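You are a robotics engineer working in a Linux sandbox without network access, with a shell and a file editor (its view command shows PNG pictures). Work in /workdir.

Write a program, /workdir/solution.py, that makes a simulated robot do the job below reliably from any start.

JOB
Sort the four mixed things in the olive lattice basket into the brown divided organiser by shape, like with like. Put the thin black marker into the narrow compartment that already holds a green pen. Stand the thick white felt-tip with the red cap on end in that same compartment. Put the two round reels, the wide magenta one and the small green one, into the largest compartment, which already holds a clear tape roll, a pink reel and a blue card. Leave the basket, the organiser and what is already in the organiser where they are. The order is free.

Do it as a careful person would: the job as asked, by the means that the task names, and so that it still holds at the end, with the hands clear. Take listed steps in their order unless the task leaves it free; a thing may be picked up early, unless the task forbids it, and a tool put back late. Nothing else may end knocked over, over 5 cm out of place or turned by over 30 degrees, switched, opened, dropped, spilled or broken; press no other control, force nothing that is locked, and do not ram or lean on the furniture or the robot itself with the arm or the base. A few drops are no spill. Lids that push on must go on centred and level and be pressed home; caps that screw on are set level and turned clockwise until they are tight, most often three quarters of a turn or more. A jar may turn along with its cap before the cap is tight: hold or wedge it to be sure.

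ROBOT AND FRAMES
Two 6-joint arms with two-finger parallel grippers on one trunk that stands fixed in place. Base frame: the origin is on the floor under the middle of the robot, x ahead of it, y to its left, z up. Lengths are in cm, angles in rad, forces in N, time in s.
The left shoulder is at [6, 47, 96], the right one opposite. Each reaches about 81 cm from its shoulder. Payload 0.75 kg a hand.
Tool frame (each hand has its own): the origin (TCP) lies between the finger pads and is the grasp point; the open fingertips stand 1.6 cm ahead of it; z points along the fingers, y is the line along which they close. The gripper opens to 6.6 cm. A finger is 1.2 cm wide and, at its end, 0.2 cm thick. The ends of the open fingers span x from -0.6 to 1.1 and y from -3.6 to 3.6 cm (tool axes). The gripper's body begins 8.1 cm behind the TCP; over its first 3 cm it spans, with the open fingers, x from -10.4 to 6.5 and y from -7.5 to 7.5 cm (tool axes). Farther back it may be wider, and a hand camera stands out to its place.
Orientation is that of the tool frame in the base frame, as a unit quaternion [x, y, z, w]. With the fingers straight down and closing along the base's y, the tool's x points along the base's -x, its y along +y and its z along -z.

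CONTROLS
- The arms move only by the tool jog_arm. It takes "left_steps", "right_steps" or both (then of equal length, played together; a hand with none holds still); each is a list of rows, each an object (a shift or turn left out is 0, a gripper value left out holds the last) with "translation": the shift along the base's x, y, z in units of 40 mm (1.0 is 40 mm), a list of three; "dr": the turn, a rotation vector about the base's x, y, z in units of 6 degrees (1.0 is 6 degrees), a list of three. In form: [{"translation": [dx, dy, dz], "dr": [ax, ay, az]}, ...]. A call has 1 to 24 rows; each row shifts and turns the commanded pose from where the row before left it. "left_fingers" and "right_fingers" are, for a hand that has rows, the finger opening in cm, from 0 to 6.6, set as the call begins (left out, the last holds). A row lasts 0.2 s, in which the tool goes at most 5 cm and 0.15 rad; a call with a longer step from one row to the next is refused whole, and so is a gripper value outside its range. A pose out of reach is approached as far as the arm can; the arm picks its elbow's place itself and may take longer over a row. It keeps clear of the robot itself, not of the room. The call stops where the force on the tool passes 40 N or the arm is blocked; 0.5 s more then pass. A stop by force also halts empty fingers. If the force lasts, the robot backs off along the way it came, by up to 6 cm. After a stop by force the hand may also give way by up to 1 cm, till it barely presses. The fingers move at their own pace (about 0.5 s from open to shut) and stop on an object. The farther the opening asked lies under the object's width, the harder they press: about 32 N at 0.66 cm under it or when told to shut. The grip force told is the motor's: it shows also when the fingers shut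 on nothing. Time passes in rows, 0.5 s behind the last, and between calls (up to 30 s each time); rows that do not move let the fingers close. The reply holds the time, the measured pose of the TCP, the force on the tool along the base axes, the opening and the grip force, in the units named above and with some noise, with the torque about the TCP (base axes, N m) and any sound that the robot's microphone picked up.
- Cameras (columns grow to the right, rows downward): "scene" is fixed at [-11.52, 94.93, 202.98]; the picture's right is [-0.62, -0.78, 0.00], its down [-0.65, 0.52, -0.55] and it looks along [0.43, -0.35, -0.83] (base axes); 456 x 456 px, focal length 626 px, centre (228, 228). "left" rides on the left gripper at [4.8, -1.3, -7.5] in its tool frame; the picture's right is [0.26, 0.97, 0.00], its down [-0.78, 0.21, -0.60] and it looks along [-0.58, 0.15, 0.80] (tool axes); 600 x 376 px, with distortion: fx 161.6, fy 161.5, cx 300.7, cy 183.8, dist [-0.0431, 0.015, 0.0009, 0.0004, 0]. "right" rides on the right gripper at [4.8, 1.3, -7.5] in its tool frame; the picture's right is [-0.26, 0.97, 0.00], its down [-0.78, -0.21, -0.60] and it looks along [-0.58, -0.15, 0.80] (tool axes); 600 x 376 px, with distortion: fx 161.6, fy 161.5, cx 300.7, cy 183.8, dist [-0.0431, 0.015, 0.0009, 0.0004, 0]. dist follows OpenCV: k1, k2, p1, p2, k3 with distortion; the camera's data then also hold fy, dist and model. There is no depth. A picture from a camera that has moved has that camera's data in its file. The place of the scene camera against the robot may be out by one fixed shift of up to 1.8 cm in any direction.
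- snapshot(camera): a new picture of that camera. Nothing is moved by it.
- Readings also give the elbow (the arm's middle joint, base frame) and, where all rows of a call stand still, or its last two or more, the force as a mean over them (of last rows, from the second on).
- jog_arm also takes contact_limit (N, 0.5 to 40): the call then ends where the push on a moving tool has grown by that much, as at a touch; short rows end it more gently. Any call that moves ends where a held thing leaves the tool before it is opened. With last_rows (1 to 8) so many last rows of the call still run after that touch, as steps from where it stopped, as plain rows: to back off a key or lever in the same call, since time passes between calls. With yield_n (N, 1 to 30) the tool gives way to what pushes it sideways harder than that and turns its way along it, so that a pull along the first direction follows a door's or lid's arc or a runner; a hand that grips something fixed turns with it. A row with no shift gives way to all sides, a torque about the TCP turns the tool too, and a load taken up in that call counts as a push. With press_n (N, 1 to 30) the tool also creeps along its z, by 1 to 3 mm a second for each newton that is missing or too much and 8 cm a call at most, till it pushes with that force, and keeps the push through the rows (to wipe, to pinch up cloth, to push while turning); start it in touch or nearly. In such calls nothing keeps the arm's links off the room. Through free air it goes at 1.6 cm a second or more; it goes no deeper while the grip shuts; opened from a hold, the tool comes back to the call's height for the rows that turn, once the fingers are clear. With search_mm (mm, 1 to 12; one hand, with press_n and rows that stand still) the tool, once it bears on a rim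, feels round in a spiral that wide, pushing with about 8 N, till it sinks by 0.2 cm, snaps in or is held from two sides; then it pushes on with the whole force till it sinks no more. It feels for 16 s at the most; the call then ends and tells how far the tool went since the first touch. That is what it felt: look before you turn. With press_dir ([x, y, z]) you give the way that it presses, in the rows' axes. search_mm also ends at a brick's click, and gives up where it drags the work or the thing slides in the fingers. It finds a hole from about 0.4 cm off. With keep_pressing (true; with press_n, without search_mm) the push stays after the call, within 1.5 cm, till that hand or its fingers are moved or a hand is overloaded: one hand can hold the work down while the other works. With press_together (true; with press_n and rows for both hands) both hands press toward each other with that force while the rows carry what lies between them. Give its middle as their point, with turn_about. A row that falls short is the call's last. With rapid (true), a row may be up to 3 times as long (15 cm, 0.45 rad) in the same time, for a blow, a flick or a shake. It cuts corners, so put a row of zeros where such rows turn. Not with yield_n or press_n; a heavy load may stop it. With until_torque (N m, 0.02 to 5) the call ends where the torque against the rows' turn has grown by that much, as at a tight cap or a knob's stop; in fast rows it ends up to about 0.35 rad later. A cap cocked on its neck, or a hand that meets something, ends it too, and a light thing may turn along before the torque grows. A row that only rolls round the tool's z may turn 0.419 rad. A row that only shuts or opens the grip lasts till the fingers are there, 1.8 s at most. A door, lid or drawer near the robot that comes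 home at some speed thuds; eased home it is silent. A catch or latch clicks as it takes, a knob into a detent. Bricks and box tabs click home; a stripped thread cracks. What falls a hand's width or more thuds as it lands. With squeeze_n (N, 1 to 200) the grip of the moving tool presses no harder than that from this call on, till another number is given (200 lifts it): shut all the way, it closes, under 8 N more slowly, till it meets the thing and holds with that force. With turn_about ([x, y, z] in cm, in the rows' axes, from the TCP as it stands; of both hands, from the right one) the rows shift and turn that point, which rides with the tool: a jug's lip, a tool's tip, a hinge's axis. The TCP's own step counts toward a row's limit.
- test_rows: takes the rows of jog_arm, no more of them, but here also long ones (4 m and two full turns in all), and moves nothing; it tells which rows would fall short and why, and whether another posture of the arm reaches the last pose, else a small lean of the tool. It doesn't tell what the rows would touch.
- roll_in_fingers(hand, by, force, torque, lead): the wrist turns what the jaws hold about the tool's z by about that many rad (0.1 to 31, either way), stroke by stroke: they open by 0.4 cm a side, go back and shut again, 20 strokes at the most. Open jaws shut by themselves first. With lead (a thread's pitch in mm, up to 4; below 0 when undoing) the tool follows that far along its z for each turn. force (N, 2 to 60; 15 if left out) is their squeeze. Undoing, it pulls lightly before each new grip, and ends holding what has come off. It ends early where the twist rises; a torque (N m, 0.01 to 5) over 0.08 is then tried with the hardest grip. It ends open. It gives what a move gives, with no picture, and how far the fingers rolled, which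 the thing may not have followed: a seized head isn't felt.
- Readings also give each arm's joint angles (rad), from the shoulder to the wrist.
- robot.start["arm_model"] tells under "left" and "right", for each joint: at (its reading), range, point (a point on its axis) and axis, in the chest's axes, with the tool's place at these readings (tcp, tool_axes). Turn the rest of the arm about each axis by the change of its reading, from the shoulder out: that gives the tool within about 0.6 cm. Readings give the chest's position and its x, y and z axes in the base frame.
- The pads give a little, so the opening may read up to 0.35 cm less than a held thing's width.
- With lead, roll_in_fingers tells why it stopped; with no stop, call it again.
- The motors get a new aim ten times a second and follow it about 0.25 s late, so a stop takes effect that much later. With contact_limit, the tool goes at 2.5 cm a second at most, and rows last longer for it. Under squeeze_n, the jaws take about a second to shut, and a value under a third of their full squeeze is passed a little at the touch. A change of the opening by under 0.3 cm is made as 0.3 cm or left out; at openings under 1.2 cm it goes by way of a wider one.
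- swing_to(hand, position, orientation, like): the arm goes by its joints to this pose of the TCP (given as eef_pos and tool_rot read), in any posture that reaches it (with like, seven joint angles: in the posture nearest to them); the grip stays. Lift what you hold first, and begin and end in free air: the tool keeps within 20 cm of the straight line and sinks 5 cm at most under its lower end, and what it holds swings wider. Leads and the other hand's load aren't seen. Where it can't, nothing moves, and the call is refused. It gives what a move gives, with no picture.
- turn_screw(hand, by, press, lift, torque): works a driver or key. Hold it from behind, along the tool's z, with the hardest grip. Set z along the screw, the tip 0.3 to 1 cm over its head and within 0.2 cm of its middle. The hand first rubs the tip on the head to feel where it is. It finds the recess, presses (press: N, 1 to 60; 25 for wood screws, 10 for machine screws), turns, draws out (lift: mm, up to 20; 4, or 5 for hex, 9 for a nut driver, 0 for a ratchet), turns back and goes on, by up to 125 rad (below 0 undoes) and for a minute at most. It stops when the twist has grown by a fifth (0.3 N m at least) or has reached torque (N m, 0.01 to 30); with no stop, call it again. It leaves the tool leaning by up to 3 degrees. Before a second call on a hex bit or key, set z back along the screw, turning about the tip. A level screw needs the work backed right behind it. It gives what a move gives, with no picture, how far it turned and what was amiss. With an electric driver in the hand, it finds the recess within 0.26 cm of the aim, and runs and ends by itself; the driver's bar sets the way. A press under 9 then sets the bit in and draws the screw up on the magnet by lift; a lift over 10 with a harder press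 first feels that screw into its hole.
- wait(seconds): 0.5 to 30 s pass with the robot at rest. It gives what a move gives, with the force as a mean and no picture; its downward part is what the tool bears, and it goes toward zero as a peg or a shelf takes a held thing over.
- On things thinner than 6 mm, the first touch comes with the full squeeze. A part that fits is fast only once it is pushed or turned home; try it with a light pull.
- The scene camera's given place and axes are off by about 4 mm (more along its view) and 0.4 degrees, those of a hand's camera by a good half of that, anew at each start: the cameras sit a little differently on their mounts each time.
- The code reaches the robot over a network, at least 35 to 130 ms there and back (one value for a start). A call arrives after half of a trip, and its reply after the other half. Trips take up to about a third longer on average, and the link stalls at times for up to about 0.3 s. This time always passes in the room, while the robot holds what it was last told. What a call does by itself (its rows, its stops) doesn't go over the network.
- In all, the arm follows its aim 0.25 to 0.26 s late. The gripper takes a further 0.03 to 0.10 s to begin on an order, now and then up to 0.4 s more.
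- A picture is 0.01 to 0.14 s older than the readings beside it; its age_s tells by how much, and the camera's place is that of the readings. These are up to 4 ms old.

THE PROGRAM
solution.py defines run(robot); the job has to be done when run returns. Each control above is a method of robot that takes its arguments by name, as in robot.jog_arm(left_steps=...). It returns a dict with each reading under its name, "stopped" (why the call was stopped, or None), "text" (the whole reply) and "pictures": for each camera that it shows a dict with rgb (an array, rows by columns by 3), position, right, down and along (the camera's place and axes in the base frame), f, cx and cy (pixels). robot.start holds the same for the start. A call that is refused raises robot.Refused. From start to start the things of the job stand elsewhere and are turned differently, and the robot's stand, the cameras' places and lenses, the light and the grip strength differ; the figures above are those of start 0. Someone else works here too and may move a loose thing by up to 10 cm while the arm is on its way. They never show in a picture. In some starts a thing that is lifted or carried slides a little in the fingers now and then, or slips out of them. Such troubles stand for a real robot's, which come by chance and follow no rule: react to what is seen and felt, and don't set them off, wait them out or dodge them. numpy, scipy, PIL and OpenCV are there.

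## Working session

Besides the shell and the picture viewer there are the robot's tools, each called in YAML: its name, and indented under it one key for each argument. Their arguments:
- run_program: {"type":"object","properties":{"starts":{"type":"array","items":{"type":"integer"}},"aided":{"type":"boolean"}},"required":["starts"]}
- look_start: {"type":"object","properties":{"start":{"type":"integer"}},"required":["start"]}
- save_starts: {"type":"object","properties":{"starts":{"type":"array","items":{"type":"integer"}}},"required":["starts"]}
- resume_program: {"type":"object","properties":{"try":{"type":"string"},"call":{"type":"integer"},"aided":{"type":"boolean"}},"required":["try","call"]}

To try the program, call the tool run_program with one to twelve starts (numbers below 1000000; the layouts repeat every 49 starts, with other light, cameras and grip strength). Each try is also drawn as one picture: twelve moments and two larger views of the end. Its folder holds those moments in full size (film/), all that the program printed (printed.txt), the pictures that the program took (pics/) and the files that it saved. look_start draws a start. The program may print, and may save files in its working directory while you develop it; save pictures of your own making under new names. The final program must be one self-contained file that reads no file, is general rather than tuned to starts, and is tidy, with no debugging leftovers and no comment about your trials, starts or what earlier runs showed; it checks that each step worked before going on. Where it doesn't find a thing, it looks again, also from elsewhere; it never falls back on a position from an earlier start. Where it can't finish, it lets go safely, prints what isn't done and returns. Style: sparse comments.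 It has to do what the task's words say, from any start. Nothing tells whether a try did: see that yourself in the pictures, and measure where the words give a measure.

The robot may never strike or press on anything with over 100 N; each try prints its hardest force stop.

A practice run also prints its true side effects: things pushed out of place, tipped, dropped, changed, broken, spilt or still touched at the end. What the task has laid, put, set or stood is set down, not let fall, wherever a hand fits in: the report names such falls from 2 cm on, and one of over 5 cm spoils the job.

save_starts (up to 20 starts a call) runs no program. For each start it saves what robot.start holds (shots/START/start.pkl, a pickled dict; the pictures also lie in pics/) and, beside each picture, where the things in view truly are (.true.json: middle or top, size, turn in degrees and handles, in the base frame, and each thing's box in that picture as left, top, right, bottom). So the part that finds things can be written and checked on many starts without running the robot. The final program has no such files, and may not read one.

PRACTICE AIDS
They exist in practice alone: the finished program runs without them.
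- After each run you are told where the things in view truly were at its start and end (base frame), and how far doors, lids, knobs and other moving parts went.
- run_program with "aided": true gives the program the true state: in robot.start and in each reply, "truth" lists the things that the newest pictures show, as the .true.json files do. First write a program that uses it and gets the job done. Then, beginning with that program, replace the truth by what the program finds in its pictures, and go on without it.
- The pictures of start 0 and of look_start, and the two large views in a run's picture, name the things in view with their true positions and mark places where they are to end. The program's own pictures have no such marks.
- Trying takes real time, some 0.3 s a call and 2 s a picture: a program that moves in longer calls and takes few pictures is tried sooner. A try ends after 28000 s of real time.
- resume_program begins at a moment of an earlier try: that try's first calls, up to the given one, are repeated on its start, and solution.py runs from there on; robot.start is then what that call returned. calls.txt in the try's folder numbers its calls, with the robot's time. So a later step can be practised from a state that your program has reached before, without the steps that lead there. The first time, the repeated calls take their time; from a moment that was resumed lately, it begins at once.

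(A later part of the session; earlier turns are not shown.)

```bash
cd /workdir && cat src/k_job.py
```

```text
# ---------------------------------------------------------------- the job

SCAN = [(45, 47), (45, -47), (40, 15), (40, -15), (35, 75), (35, -75), (60, 35), (60, -35), (58, 65), (58, -65)]


class Job:
    def __init__(self, robot):
        self.room = Room(robot)
        self.placed = set()
        self.last_place, self.doubted = {}, {}

    # -- getting about

    def park(self, *arms):
        for arm in arms:
            if apart(arm.tool(), arm.home) > 8:
                arm.sync()
                arm.follow(route(self.room, arm, arm.home))

    def travel(self, arm, goal):
        self.park(*[other for other in self.room.arms if other is not arm])
        arm.sync()
        arm.follow(route(self.room, arm, goal))

    def overlook(self, p, turn=0.0):
        """A picture from above the point."""
        options = []
        for arm, lean in itertools.product(self.room.arms, np.arange(0, 1.1, 0.1)):
            out = unit(np.r_[p[:2] - arm.shoulder[:2], 0])
            z = out * np.sin(lean) - UP * np.cos(lean)
            tool = pose(np.r_[p[:2] - 20 * z[:2], TABLE + 19], axes(rot(turn * UP) @ -out, z))
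            options.append((strain(arm, [tool]) + lean + 0.003 * apart(arm.tool(), tool), arm, tool))
        cost, arm, tool = min(options, key=first)
        if np.isinf(cost):
            return None
        self.travel(arm, tool)
        if arm.width < 6 and not arm.held:
            arm.fingers(6.6)
        return self.room.view(arm)

    # -- finding

    def container_views(self):
        room = self.room
        self.park(*room.arms)
        yield room.view(room.scene)
        for spot in SCAN:
            yield self.overlook(np.array(spot))
            yield room.view(room.scene)

    def find_container(self, box):
        room = self.room
        for view in self.container_views():
            if view and room.find_container(view, box):
                above = self.overlook(box.pose[:3, 3])
                if above and (room.track(above, box, 0.7) or room.find_container(above, box)):
                    return
        raise Trouble(f"the {box.name} is not to be found")

    def survey(self, p, turn=0.0):
        """A picture from above the point, with the containers near it checked."""
        view = self.overlook(p, turn)
        for box in (self.room.organiser, self.room.basket):
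            if view and np.linalg.norm(box.pose[:2, 3] - p[:2]) < 16 and self.room.track(view, box) is False:
                self.find_container(box)
                view = self.overlook(p, turn)
        return view

    def places_to_search(self, thing):
        room = self.room
        near = self.last_place.get(thing, room.basket.pose[:3, 3])
        yield from (near, room.basket.pose[:3, 3], room.organiser.pose[:3, 3])
        self.park(*room.arms)
        for _, xy, _ in room.spots(room.view(room.scene), thing, near, 30)[:2]:
            yield xy
        for a in np.arange(5) * 0.4 * np.pi:
            yield near + 17 * heading(a)

    def find(self, thing):
        room, thing.pose = self.room, None
        for least, turn in ((0.8, 0.0), (0.7, 1.3)):
            for place in self.places_to_search(thing):
                view = self.survey(place, turn)
                if view and room.find_thing(view, thing, place, least):
                    self.update(view, place)
                if thing.pose is not None:
                    return
        raise Trouble(f"the {thing.name} is not to be found")

    def update(self, view, place):
        """Checks on the loose things round the place."""
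        room = self.room
        for thing in room.things:
            if thing in self.placed or thing is view.owner.held:
                continue
            if thing.pose is not None and np.linalg.norm(thing.pose[:2, 3] - place[:2]) < 14:
                if room.track(view, thing, 0.7) is False:
                    thing.pose = None
            if thing.pose is None:
                room.find_thing(view, thing, place, 0.85)
            if thing.pose is not None:
                self.last_place[thing] = thing.pose[:3, 3]

    # -- handling

    def confirm(self, view, item, least):
        """Makes sure that the item is still in its place. A doubt that a survey has cleared is not raised again."""
        before = item.pose
        if item in self.doubted and np.linalg.norm(gap(self.doubted[item], before)[:3]) < 0.7:
            least = 0.3
        if self.room.track(view, item, least) is False or np.linalg.norm(gap(before, item.pose)[:3]) > 1.5:
            self.doubted[item] = before
            raise Trouble(f"the {item.name} seems to have been moved")

    def take(self, arm, thing, grip):
        room = self.room
        self.travel(arm, shifted(grip.tool, HOVER * UP))
        arm.fingers(grip.opening)
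        for lift in (HOVER, 3.0):
            arm.reach(shifted(grip.tool, lift * UP), tolerance=0.4, tries=2)
            view = room.view(arm)
            self.confirm(view, thing, 0.55)
            for other in room.lying(thing, room.organiser, *self.placed, *self.doubted):
                if lift == HOVER and other.gap(thing.pose[:3, 3]) < 6:
                    self.confirm(view, other, 0.45)
            grip = min(thing.grips(), key=lambda g: apart(g.tool, grip.tool) + abs(g.opening - grip.opening))
            if standing_risk(room, grip.tool, grip.opening) > TOO_RISKY:
                raise Trouble(f"the way to the {thing.name} is not free")
        arm.reach(shifted(grip.tool, 1.4 * UP), tolerance=0.15)
        short = arm.reach(grip.tool, tries=3)
        if np.linalg.norm(short) > 0.55:
            raise Trouble(f"the fingers did not get down round the {thing.name}")
        arm.fingers(0)
        if not -0.6 < arm.width - grip.width < 0.5:
            arm.fingers(grip.opening)
            raise Trouble(f"the fingers missed the {thing.name}")
        out = thing.pose[:3, 2] * np.sign(thing.pose[2, 2]) if room.stowed(thing) and isinstance(thing, Pen) else UP
        arm.held, arm.hold_seen, self.doubted = thing, True, {}
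        arm.hold = shifted(inv(grip.tool) @ thing.pose, short @ grip.tool[:3, :3] * (1, 0, 1))
        arm.reach(shifted(grip.tool, HOVER * out), tolerance=1, tries=1)
        room.view(arm)

    def let_go(self, arm, floor):
        """Opens the fingers. A reel that clings to the finger in its hole is pressed off on the floor."""
        room, thing, tool, width = self.room, arm.held, arm.tool(), arm.width
        arm.held, thing.pose = None, tool @ arm.hold
        self.last_place[thing] = thing.pose[:3, 3]
        room.belief.loosen(thing, 0.5 * FLAT)
        arm.fingers(width + 0.15 + thing.release)
        if not thing.clings:
            return
        hanging = shifted(arm.hold, (0, np.sign(arm.hold[1, 3]) * (arm.width - width) / 2, 0))
        drop = apply(thing.pose, thing.points)[:, 2].min() - floor
        for press in (0.3, 0.5, 0.7, 0.9):
            arm.reach(shifted(tool, UP), tolerance=0.3, tries=2)
            match, seen = arm.fit_hold(room.view(arm), thing, hanging, 2 * SNUG, 4)
            if match < 0.7 or np.linalg.norm(gap(hanging, seen)[:3]) > 0.5:
                return
            arm.reach(shifted(tool, -(drop + press) * UP), tolerance=0.2, tries=2)

    def lay_down(self, arm, lowering):
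        """Lays the held thing where it can be taken afresh."""
        room, thing = self.room, arm.held
        tool = best_layby(room, lowering, arm, arm.hold, arm.width)[1]
        if tool is None:
            tool = flat_pose(*room.basket.pose[:2, 3], 0, TABLE + 0.6) @ thing.level(arm.hold) @ inv(arm.hold)
            tool = min((pose(tool[:3, 3], rot(a * UP) @ tool[:3, :3]) for a in np.arange(12) * np.pi / 6),
                       key=lambda t: reach_cost(arm, t) + standing_risk(room, t, arm.width))
        self.travel(arm, shifted(tool, 4 * UP))
        view = room.view(arm)
        room.track(view, room.basket if room.basket.covers(tool[:3, 3]) else room.organiser)
        points = np.r_[apply(arm.hold, thing.points), finger_points(round(arm.width, 1))]
        floor = room.floor_at(tool[:3, 3])
        tool = shifted(tool, (floor + 0.1 - apply(tool, points)[:, 2].min()) * UP)
        arm.reach(shifted(tool, 1.4 * UP), tolerance=0.2)
        arm.reach(tool, tolerance=0.15, tries=2)
        self.let_go(arm, floor)
        arm.reach(shifted(tool, 5 * UP), tolerance=1, tries=1)
        thing.pose = None

    def descend(self, arm, lowering, way):
        """Lowers the held thing along the way and lets go. If anything is amiss it backs out and returns False."""
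        room, thing = self.room, arm.held

        def go(level, tolerance=0.15, tries=4):
            tool = lowering.tool(way.turn, way.places[level], arm.hold)
            off = arm.reach(tool, thing.lead(arm.hold), tolerance, tries)
            landed = level >= last - 1 and -0.9 < off[2] < 0
            return np.linalg.norm(off[:2] if landed else off) < 0.45

        def look(for_organiser=False):
            lost = room.track(room.view(arm), room.organiser) is False and for_organiser
            return not lost and np.abs(apply(arm.hold, thing.ends) - apply(way.hold, thing.ends)).max() < 0.6

        last = len(way.places) - 1
        levels = sorted({0, min(5, last), last, *range(7, last, 2)})
        if not look(for_organiser=True):
            return False
        for i, level in enumerate(levels):
            if not go(level) or level in (5, 9, 13) and not (look() and go(level)):
                for back in levels[:i][::-1]:
                    go(back, 0.3, 2)
                return False
        tools = [lowering.tool(way.turn, way.places[level], arm.hold) for level in levels[-2::-1]]
        self.let_go(arm, TABLE + lowering.support)
        self.placed.add(thing)
        for tool in [arm.tool() @ pose(-4.5 * UP)] if isinstance(thing, Pen) else tools:
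            if tool[2, 3] > arm.tool()[2, 3] + 0.3:
                arm.reach(tool, tolerance=0.35, tries=2)
        return True

    def stow(self, arm, lowering):
        room = self.room
        for _ in range(4):
            way = lowering.plan(arm, arm.hold, arm.width + 0.15)
            if way.cost > TOO_RISKY:
                break
            top = lowering.tool(way.turn, way.places[0], arm.hold)
            if arm.held.dark:
                self.travel(arm, against_table(room, arm, top))
                room.view(arm)
            if not arm.hold_seen:
                break
            self.travel(arm, top)
            if self.descend(arm, lowering, way):
                return
            if room.track(room.view(arm), room.organiser) is False:
                self.find_container(room.organiser)
        self.lay_down(arm, lowering)

    # -- the whole

    def check(self, newest):
        """Looks into the organiser, from several sides if need be, and strikes off what is not in its place."""
        room = self.room

        def accounted_for(thing, view):
            released = thing.pose
            if not thing.dark:
                covered = isinstance(thing, Reel) and thing is not newest
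                return room.find_settled(view, thing) or covered
            # It does not show in the dark slot, so it is looked for round the organiser instead.
            if room.find_thing(view, thing, released[:3, 3], 0.9) and room.organiser.covers(thing.pose[:3, 3]):
                thing.pose = released
            return True

        unseen = [thing for thing in room.things if thing in self.placed]
        for spot, turn in (((-5, 0, 0), 0), ((-11, -2, 0), 0.9), ((-2, -1, 0), -0.9)):
            view = self.survey(apply(room.organiser.pose, spot), turn) if unseen else None
            unseen = [thing for thing in unseen if not (view and accounted_for(thing, view))]
        for thing in unseen:
            thing.pose = None
        self.placed = set(filter(self.in_place, self.placed))

    def in_place(self, thing):
        return self.room.stowed(thing) and (not isinstance(thing, FeltTip) or abs(thing.pose[2, 2]) > 0.85)

    def sort_one(self, thing):
        room = self.room
        if thing.pose is not None:
            self.update(self.survey(thing.pose[:3, 3]), thing.pose[:3, 3])
        if thing.pose is None:
            self.find(thing)
        if self.in_place(thing):
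            self.placed.add(thing)
            return
        lowering = Lowering(room, thing)
        cost, arm, grip = best_grip(room, thing, lowering)
        if cost > thing.par + 2.5:
            easiest, giver, handy = best_grip(room, thing)
            if giver and easiest + best_layby(room, lowering, giver, inv(handy.tool) @ thing.pose, handy.width)[0] < cost - 2:
                self.take(giver, thing, handy)
                return self.lay_down(giver, lowering)
        if arm is None:
            raise Trouble(f"there is no safe grip on the {thing.name}")
        self.take(arm, thing, grip)
        self.stow(arm, lowering)
        if thing in self.placed:
            self.check(thing)

    def recover(self):
        """Gets both hands empty and clear."""
        for arm in self.room.arms:
            thing = arm.held
            if thing and arm.width < 0.4:
                arm.held, thing.pose = None, None
                self.last_place[thing] = apply(arm.tool(), TIP)
            if not thing and arm.squeeze > 5:
                arm.fingers(arm.width + 1)
            if arm.tool()[2, 3] < TABLE + 12:
                arm.rise(6)
            if arm.held:
                self.lay_down(arm, Lowering(self.room, thing))

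    def attempt(self, step, *arguments):
        try:
            step(*arguments)
            return True
        except Exception as trouble:
            print(f"Note: {trouble}.")
            return False

    def begin(self):
        room = self.room
        view = room.view(room.scene)
        found = [room.find_container(view, box) for box in (room.organiser, room.basket)]
        room.map_table(view)
        for box, seen in zip((room.organiser, room.basket), found):
            above = self.overlook(box.pose[:3, 3]) if seen else None
            if not (above and room.track(above, box, 0.7)):
                box.pose = None
                self.find_container(box)
        room.map_table(view)

    def sort(self):
        room = self.room
        if self.attempt(self.begin):
            for rounds, thing in itertools.product((6, 4), room.things):
                for _ in range(rounds):
                    if thing not in self.placed and not self.attempt(self.sort_one, thing):
                        self.attempt(self.recover) or self.attempt(self.recover)
        for arm in room.arms:
            if arm.held:
                self.attempt(self.let_go, arm, room.floor_at(arm.tool()[:3, 3]))
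            self.attempt(self.park, arm)


def run(robot):
    job = Job(robot)
    job.sort()
    for thing in job.room.things:
        if thing not in job.placed:
            print(f"Not done: the {thing.name} is not in its place.")
```

```bash
cd /workdir && cat src/i_room.py src/j_plan.py
```

```text
# ---------------------------------------------------------------- looking at the room

SNUG = np.array([0.1, 0.06, 0.1, 0.03, 0.025, 0.02])
SLID = np.array([0.7, 0.15, 0.7, 0.1, 0.25, 0.06])


class Room:
    def __init__(self, robot):
        self.robot = robot
        self.arms = [Arm(robot, "left"), Arm(robot, "right")]
        self.scene = SceneCamera(robot)
        self.organiser, self.basket, self.things = Organiser(), Basket(), [MagentaReel(), GreenReel(), FeltTip(), Marker()]
        self.items = [self.organiser, self.basket] + self.things
        self.belief = Belief(self.arms + [self.scene] + self.items)
        self.belief.loosen(self.scene, [1.0] * 3 + [0.007] * 3)
        for arm in self.arms:
            self.belief.loosen(arm, np.radians([0.7, 0.6, 0.6, 2.2, 2.2, 2.5]))
        self.clutter = self.top = None

    def lying(self, *but):
        return [item for item in self.items
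                if item.pose is not None and item not in but and all(item is not arm.held for arm in self.arms)]

    def gap(self, p, *but):
        return np.min([box_gap(p, *TRUNK)] + [item.gap(p) for item in self.lying(*but)], axis=0)

    def clutter_gap(self, p):
        return both(self.clutter[map_cells(p)], p[..., 2] - TABLE - 13)

    def floor_at(self, xy):
        return TABLE + max([0] + [box.floor for box in self.lying(*self.things) if box.covers(xy)])

    def nearest_arm(self, p):
        return min(self.arms, key=lambda arm: np.linalg.norm(arm.shoulder[:2] - p[:2]))

    def view(self, owner):
        reply = self.robot.snapshot(camera=owner.name)
        view = View(reply["pictures"][owner.name])
        if owner is self.scene:
            view.attach(owner)
            view.hide([hull for arm in self.arms for hull in arm.hulls()] + [corners(*TRUNK)])
            return view
        owner.read_camera(view.given_place)
        travelled = np.sqrt(0.05 + np.abs(owner.joints - owner.looked_from).max())
        self.belief.loosen(owner, travelled * np.radians([0.15, 0.2, 0.2, 0.5, 0.5, 0.5]))
        owner.looked_from = owner.joints
        if not owner.held and len(owner.mount_fits) < 7:
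            owner.calibrate(view)
        view.attach(owner)
        blot_fingers(view, owner.width, owner.mount)
        if owner.held:
            self.see_held(view, owner)
        return view

    def ground_for(self, view, item):
        """The view without the containers' walls, if these could pass for the item."""
        return view.without([h for box in self.lying(*self.things) for h in box.placed_hulls()]) if item.dark else view

    def assess(self, view, item, tries, share=0.0):
        return self.belief.assess(self.ground_for(view, item), item, lambda p: self.gap(p, item), tries, share)

    def track(self, view, item, least=0.6):
        """Refines the item's pose. True if it is seen about where expected, None if that place is out of sight."""
        self.belief.loosen(item, 0.02 * FLAT)
        match, adopt = self.assess(view, item, 10)
        if match is None:
            return None
        if match < 0.9 and self.choose(view, item, [(0, item.pose, FLAT, 16)], max(match + 0.08, least + 0.1)):
            return True
        if match > least:
            adopt()
        return bool(match > least)

    def choose(self, view, item, guesses, least):
        """Takes the best of the guesses (bonus, pose, spread, tries) if the picture bears it out."""
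        kept = item.pose, self.belief.cov.copy()
        best = None
        for bonus, item.pose, spread, tries in guesses:
            self.belief.restart(item, spread)
            match, adopt = self.assess(view, item, tries, 0.42)
            if match is not None and match > least and (best is None or match + bonus > best[0]):
                best = match + bonus, item.pose, self.belief.cov.copy(), adopt
        item.pose, self.belief.cov = best[1:3] if best else kept
        if best:
            best[3]()
            if isinstance(item, Container) and kept[0] is not None:
                self.carry_contents(item, kept[0])
        return best is not None

    def carry_contents(self, box, before):
        moved = box.pose @ inv(before)
        for thing in self.lying(self.organiser, self.basket):
            if box.covers(apply(moved, thing.pose[:3, 3])):
                thing.pose = moved @ thing.pose
                self.belief.loosen(thing, 0.2 * FLAT)

    def find_container(self, view, box):
        other = self.basket if box is self.organiser else self.organiser
        plain = view.without(other.placed_hulls() if other.pose is not None else [])
        guesses = [(0, at, FLAT * (0.7, 0.7, 1, 1, 1, 0.5), 3) for at in container_guesses(plain, box)]
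        return self.choose(view, box, guesses, 0.72)

    def spots(self, view, thing, middle, reach, level=0.0):
        return patches(self.ground_for(view, thing), thing, middle[:2], reach, level)

    def stances(self, thing):
        return [(-0.05, self.organiser.pose @ at, 0.4 * ANYHOW, 24) for at in thing.stances]

    def find_thing(self, view, thing, middle, least=0.8):
        """Looks for the thing round the middle: lying flat, or else at any slant or in or on the organiser."""
        def possible(guesses):
            return [guess for guess in guesses
                    if walls_gap(apply(inv(self.organiser.pose) @ guess[1], 0.6 * thing.points)).min() > -0.2]

        def slanted(spots):
            return possible((contrast - 0.05, at, ANYHOW, 16) for contrast, *spot in spots for at in thing.slanted(*spot))

        spots = [(contrast, xy, self.floor_at(xy), along) for contrast, xy, along in self.spots(view, thing, middle, 16)]
        flat = possible((contrast, at, FLAT * (0.6, 0.6, 1, 1, 1, 1), 6)
                        for contrast, *spot in spots for at in thing.lying(*spot))
        if self.choose(view, thing, flat, 0.85):
            return True
        on_rim = [(contrast, xy, TABLE + RIM, along)
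                  for contrast, xy, along in self.spots(view, thing, middle, 16, RIM)[:2] if self.organiser.covers(xy)]
        guesses = flat + slanted(spots[:2]) + self.stances(thing)
        return (self.choose(view, thing, guesses + slanted(on_rim), max(least, 0.85))
                or least < 0.85 and self.choose(view, thing, guesses, least))

    def find_settled(self, view, thing):
        """Looks for the thing where it should have come to rest; a faint match counts if it is nowhere else."""
        frame = self.organiser.pose
        guesses = [(-0.1 * i, frame @ at, spread, 24)
                   for i, (at, spread) in enumerate(thing.settled(inv(frame) @ thing.pose, self.support(thing)[0]))]
        return (self.choose(view, thing, guesses + self.stances(thing), 0.6)
                or self.find_thing(view, thing, thing.pose[:3, 3], 0.85) or self.choose(view, thing, guesses, 0.4))

    def stowed(self, thing):
        """Whether the thing's low end is down in its compartment."""
        if thing not in self.lying():
            return False
        ends = apply(inv(self.organiser.pose) @ thing.pose, [UP * thing.length / 2, -UP * thing.length / 2])
        low = ends[np.argmin(ends[:, 2])]
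        return polygon_gap(low, thing.compartment) < 0.3 and low[2] < RIM - 2

    def support(self, thing):
        """The height and the place, in the organiser, of what the thing is to rest on."""
        for other in self.things:
            if other is not thing and isinstance(other, Reel) and isinstance(thing, Reel) and self.stowed(other):
                at = inv(self.organiser.pose) @ other.pose
                if at[2, 3] < FLOOR + 1.5:
                    return apply(at, other.points)[:, 2].max(), at[:2, 3]
        return FLOOR, thing.target[0]

    def see_held(self, view, arm):
        """Measures how the held thing sits in the fingers, then takes it out of the view."""
        thing = arm.held
        points = apply(arm.tool() @ arm.hold, thing.points)
        before_organiser = view.sees(points) & ~view.without(self.organiser.placed_hulls()).sees(points)
        if not (thing.dark and before_organiser.any()):
            match, hold = arm.fit_hold(view, thing, arm.hold, SNUG, 4)
            slid_match, slid = arm.fit_hold(view, thing, arm.hold, SLID, 24)
            if slid_match > max(0.8, 0.52 + 0.5 * match):
                match, hold = slid_match, slid
            if match > 0.7:
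                arm.hold = hold
            arm.hold_seen = match > 0.45
        blot(view, apply(inv(arm.mount) @ arm.hold, thing.points))

    def map_table(self, view):
        """Notes how far each spot is inside the clear table top, and how far from whatever else stands there."""
        def depth(mask):
            return CELL * (cv2.distanceTransform(mask, cv2.DIST_L2, 5) - cv2.distanceTransform(1 - mask, cv2.DIST_L2, 5))

        rgb, seen = from_above(view, TABLE)
        ground = on_level(MAP, TABLE)
        boxes = self.lying(*self.things)
        shown = sample(np.ones_like(view.free), view.project(ground)) > 0.99
        hidden = shown & ~view.without([h for box in boxes for h in box.placed_hulls(solid=True)], 5).sees(ground)
        pale = bare(rgb) & seen
        beyond = sum((pale & (rgb.min(axis=2) > 0.75))[map_cells(MAP * share)] for share in np.arange(0.3, 1, 0.02))
        clutter = np.uint8((beyond >= 4) & ~hidden & ~bare(rgb))
        self.clutter = -depth(cv2.morphologyEx(clutter, cv2.MORPH_OPEN, np.ones((7, 7))))
        smooth = cv2.blur(rgb, (3, 3))
        top = np.uint8(pale & (smooth[..., 0] < 1.05 * smooth[..., 2]))
        if boxes:
            cells = map_cells(np.concatenate([apply(box.pose, at_height(box.outline, 0)) for box in boxes]))
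            cv2.fillConvexPoly(top, cv2.convexHull(np.int32(cells[::-1]).T.copy()), 1)
            parts = cv2.connectedComponents(top, connectivity=4)[1]
            top = np.uint8(parts == parts[map_cells(boxes[0].pose[:3, 3])])
        self.top = depth(cv2.morphologyEx(top, cv2.MORPH_CLOSE, np.ones((7, 7))))


# ---------------------------------------------------------------- planning

HOVER = 7.0
TOO_RISKY = 25.0
# A way into the organiser: the tool's orientation and the leading point's places there, and the hold it is meant for.
Descent = namedtuple("Descent", "cost turn places hold")


def risk(clearance):
    return np.exp(np.minimum((0.3 - clearance) / 0.15, 30))


def strain(arm, tools):
    """The cost of being near a joint's limit, or so stretched that friction reads as a large force."""
    joints = np.array([arm.solve(tool) for tool in tools])
    room = min(map(joint_room, joints))
    stretch = np.interp(joints[:, 2].min(), (0.4, 0.7, 0.85, 1.1), (5, 2.3, 0.6, 0))
    return 2 * np.exp(-room / 0.08) + stretch if room > 0 else np.inf


def hand_risk(room, tool, width, *but):
    body = apply(tool, BODY_POINTS)
    return (risk(room.gap(apply(tool, finger_points(round(width, 1))), *but).min())
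            + risk(min(room.gap(body).min(), body[:, 2].min() - TABLE) - 0.5)
            + 3 / (1 + np.exp(room.clutter_gap(body).min() / 1.5)))


def reach_cost(arm, tool):
    return strain(arm, [tool, shifted(tool, HOVER * UP)])


def standing_risk(room, tool, opening, *but):
    return max(hand_risk(room, shifted(tool, lift * UP), opening, *but) for lift in (0, 1.5))


def spread_out(cost):
    """The least cost of getting to each cell by a small step aside."""
    for axis in (0, 1):
        padded = np.pad(np.swapaxes(cost, 0, axis), ((3, 3), (0, 0)), constant_values=np.inf)
        cost = np.swapaxes(np.min([padded[i:len(padded) - 6 + i] + 0.002 * (i - 3) ** 2 for i in range(7)], 0), 0, axis)
    return cost


class Lowering:
    """Finds the roomiest way down into a thing's compartment, with the hand's orientation kept."""
    LEVEL, ABOVE = 3, 9.8

    def __init__(self, room, thing):
        self.room, self.thing, self.costs = room, thing, {}
        box = room.organiser
        field = box.field
        self.support, target = room.support(thing)
        for other in room.things:
            if other is not thing and room.stowed(other) and isinstance(other, Pen):
                at = inv(other.pose) @ box.pose
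                field = np.minimum(field, box.tabulate(lambda p: other.own_gap(apply(at, p))))
        # Gaps for the thing and for the fingers. The ribbon lies loose on the rim and gets the widest berth.
        self.fields = np.minimum(field, box.ribbon_field - 0.1), np.minimum(field - 0.1, box.ribbon_field - 0.35)
        x, y = [np.arange(lo, hi, box.STEP) for lo, hi in zip(*thing.window)]
        self.cells = np.stack(np.meshgrid(x, y, indexing="ij"), -1)
        self.drops = np.arange(0.15, self.ABOVE - self.support, self.LEVEL * box.STEP)
        self.off_target = 0.5 * np.sum((self.cells - target) ** 2, axis=2, keepdims=True) / thing.target[1] ** 2

    def end_cost(self, base):
        """The cost of letting go at each cell and level, if the lowest level has the leading point at base."""
        fall = self.drops - self.drops[0] + base[2] - self.support - self.thing.rest
        return self.off_target + np.interp(fall, self.thing.falls, self.thing.fall_costs, right=np.inf)

    def clearance(self, parts, levels):
        """The least gap of the thing's and the fingers' points, for each cell of the window and each level."""
        box = self.room.organiser
        least = np.full(self.cells.shape[:2] + (levels,), 3, np.float32)
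        nx, ny, _ = least.shape
        for points, field in zip(parts, self.fields):
            cells = np.rint((points + np.r_[self.cells[0, 0], 0] - box.CORNER) / box.STEP).astype(int)
            cells[:, 2] = np.maximum(cells[:, 2], 0)
            for i, j, k in cells[np.all((cells >= 0) & (cells < np.array(field.shape) - (nx, ny, 0)), axis=1)]:
                block = field[i:i + nx, j:j + ny, k:k + self.LEVEL * levels:self.LEVEL]
                np.minimum(least[..., :block.shape[2]], block, out=least[..., :block.shape[2]])
        return least

    def way_down(self, parts, base):
        costs = 0.25 * risk(self.clearance(parts, len(self.drops)))
        for level in range(len(self.drops) - 2, -1, -1):
            costs[..., level] += spread_out(costs[..., level + 1])
        total = costs + self.end_cost(base)
        *cell, end = np.unravel_index(np.argmin(total), total.shape)
        places = []
        for level in range(end, len(self.drops)):
            if places:
                steps = (self.cells - self.cells[tuple(cell)]) / self.room.organiser.STEP
                aside = np.where(np.abs(steps).max(axis=2) < 3.5, 0.002 * np.sum(steps ** 2, axis=2), np.inf)
                cell = np.unravel_index(np.argmin(costs[..., level] + aside), aside.shape)
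            places.insert(0, np.r_[self.cells[tuple(cell)], self.drops[level] - self.drops[0]])
        return total.min(), np.array(places)

    def tool(self, turn, place, hold):
        return self.room.organiser.pose @ pose(place, turn) @ pose(-self.thing.lead(hold))

    def plan(self, arm, hold, width, shortlist=8):
        thing = self.thing
        width = round(width + thing.release, 1)
        own = apply(hold, thing.points) - thing.lead(hold)
        fingers = finger_points(width) - thing.lead(hold)
        options = []
        for turn, cost in thing.attitudes(hold):
            base = (self.support + self.drops[0] - (own @ turn[2]).min()) * UP
            end = self.tool(turn, base + np.r_[thing.target[0], 0], hold)
            cost += strain(arm, [end, shifted(end, self.drops[-1] * UP)])
            if cost < TOO_RISKY and end[2, 2] < -0.1:
                parts = [points @ turn.T + base for points in (own, fingers)]
                low = [points[points[:, 2] < 9][::2] for points in parts]
                rough = np.min(risk(self.clearance(low, 9)) + self.end_cost(base)[..., :9])
                rough += risk(self.room.gap(apply(end, BODY_POINTS[::4]) + UP).min())
                options.append((cost + rough, cost, turn, base, parts))
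        best = Descent(np.inf, None, None, hold)
        for _, cost, turn, base, parts in sorted(options, key=first)[:shortlist]:
            way_cost, places = self.way_down(parts, base)
            tools = [self.tool(turn, place, hold) for place in places[::-3] + base]
            cost += way_cost + strain(arm, tools) + max(hand_risk(self.room, t, width, *self.room.items) for t in tools)
            if cost < best.cost:
                best = Descent(cost, turn, places + base, hold)
        return best

    def cost(self, arm, grip):
        hold = inv(grip.tool) @ self.thing.pose
        axis = hold[:3, 2] * np.sign(hold[:3, 2] @ (1, 2, 4))
        key = (arm.name,) + tuple(np.round(np.r_[hold[:3, 3], 2 * axis], 1))
        if key not in self.costs:
            self.costs[key] = self.plan(arm, hold, grip.width, shortlist=4).cost
        return self.costs[key]


def best_grip(room, thing, lowering=None, limit=TOO_RISKY):
    """The cheapest (cost, arm, grip); with a lowering, the way into the compartment counts too."""
    best = limit, None, None
    arms = [arm for arm in room.arms if np.linalg.norm(thing.pose[:3, 3] - arm.shoulder) < 84]
    options = [(grip.cost + reach_cost(arm, grip.tool), arm, grip) for grip in thing.grips() for arm in arms]
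    for cost, arm, grip in sorted(options, key=first):
        if cost + 0.3 > best[0]:
            break
        cost += standing_risk(room, grip.tool, grip.opening)
        if lowering and cost < best[0]:
            cost += lowering.cost(arm, grip)
        best = min(best, (cost, arm, grip), key=first)
    return best


def best_layby(room, lowering, arm, hold, width):
    """The cheapest (cost, tool pose) at which to lay the thing down, so that it can be taken better."""
    thing, best = lowering.thing, (2 * TOO_RISKY, None)
    between = (room.basket.pose[:3, 3] + room.organiser.pose[:3, 3]) / 2
    spots = [xy for xy in MAP[::4, ::4][room.top[::4, ::4] > 3] if not room.organiser.covers(xy)
             and (room.basket.covers(xy) or np.linalg.norm(xy - between[:2]) < 24)]
    spots.sort(key=lambda xy: np.linalg.norm(xy - between[:2]) - 20 * room.basket.covers(xy))
    kept, tried = thing.pose, set()
    for xy, turn in itertools.product(spots, np.radians(np.arange(0, 360, 20))):
        at = flat_pose(*xy, turn, room.floor_at(xy)) @ thing.level(hold)
        tool, points = shifted(at @ inv(hold), 0.25 * UP), apply(at, thing.points)
        key = tuple(np.round(np.r_[xy, at[:3, 2]], 1))
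        if key in tried or room.top[map_cells(points)].min() < 1.8:
            continue
        cost = reach_cost(arm, tool) + risk(room.gap(points, thing).min() - 0.4)
        if cost < 2 and cost + standing_risk(room, tool, width + thing.release, thing) < 2:
            tried.add(key)
            thing.pose = at
            later, taker, _ = best_grip(room, thing, lowering, min(best[0] - cost - 0.1, TOO_RISKY))
            if taker:
                best = cost + later, tool
                if best[0] < thing.par + 1.5:
                    break
    thing.pose = kept
    return best


def against_table(room, arm, tool):
    """A pose near this one from which the camera sees the held thing against the bare table."""
    def cost(t):
        eye = apply(t, arm.mount[:3, 3])
        ends = apply(t @ arm.hold, arm.held.ends)
        ground = eye + (ends - eye) * (TABLE - eye[2]) / np.minimum(ends[:, 2:] - eye[2], -0.1)
        sight = np.linspace(ends, ground, 12).reshape(-1, 3)
        dim = (room.top[map_cells(ground)].min() < 2 or room.gap(sight).min() < 2
               or any(room.organiser.covers(p) for p in ground))
        return 4 * dim + strain(arm, [t]) + hand_risk(room, t, arm.width) + 0.02 * apart(arm.tool(), t)

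    return min((shifted(tool, r * heading(a) + 2 * UP) for r in (7, 12, 18) for a in np.arange(12) * np.pi / 6), key=cost)


def route(room, arm, goal):
    """Joint angles along a way to the goal that keeps the hand and what it holds above everything."""
    start = arm.tool()
    begin, end = arm.solve(start), arm.solve(goal)
    points = [BODY_POINTS[::3], finger_points(round(arm.width, 1))[::3]]
    middle = arm.hold[:3, 3] if arm.held else TIP
    points = np.concatenate(points + ([apply(arm.hold, arm.held.points[::3])] if arm.held else []))

    def clearance(tool):
        p = apply(tool, points)
        return min(room.gap(p).min(), p[:, 2].min() - TABLE, room.clutter_gap(p).min() + 1)

    def raised(tool, lift):
        wrist = apply(tool, -HAND * UP) + lift * UP - arm.shoulder
        reach = np.sqrt(max(59.6 ** 2 - wrist[2] ** 2, 0))
        return shifted(tool, lift * UP - unit(wrist * (1, 1, 0)) * max(np.hypot(*wrist[:2]) - reach, 0))

    count = 2 + int(max(np.abs(end - begin).max() / 0.1, np.linalg.norm(gap(start, goal)[:3]) / 2))
    shares = np.linspace(0, 1, count)
    margins = np.min([np.full(count, 2.5), clearance(start) - 0.3 + 0.5 * np.arange(count),
                      clearance(goal) - 0.3 + 0.5 * np.arange(count)[::-1]], axis=0)
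    for straight in (1, 0.5, 0):
        tools = [forward(arm.shoulder, begin + s * (end - begin)) for s in shares]
        tools = [shifted(t, straight * ((1 - s) * apply(start, middle) + s * apply(goal, middle) - apply(t, middle)))
                 for t, s in zip(tools, shares)]
        needs = [next((lift for lift in range(24) if clearance(shifted(t, lift * UP)) > m), 24)
                 for t, m in zip(tools, margins)]
        lifts = np.max(needs - 0.7 * np.maximum(np.abs(np.arange(count)[:, None] - np.arange(count)) - 1, 0), axis=1)
        steps = ([(start, lift) for lift in np.arange(0, lifts[0], 2)] + list(zip(tools, lifts))
                 + [(goal, lift) for lift in np.arange(0, lifts[-1], 2)[::-1]])
        path = np.array([arm.solve(raised(*step)) for step in steps])
        if min(map(joint_room, path)) > min(joint_room(begin), 0) - 0.08 and np.abs(np.diff(path, axis=0)).max() < 0.45:
            return path[1:]
    raise Trouble("there is no way for the hand")
```

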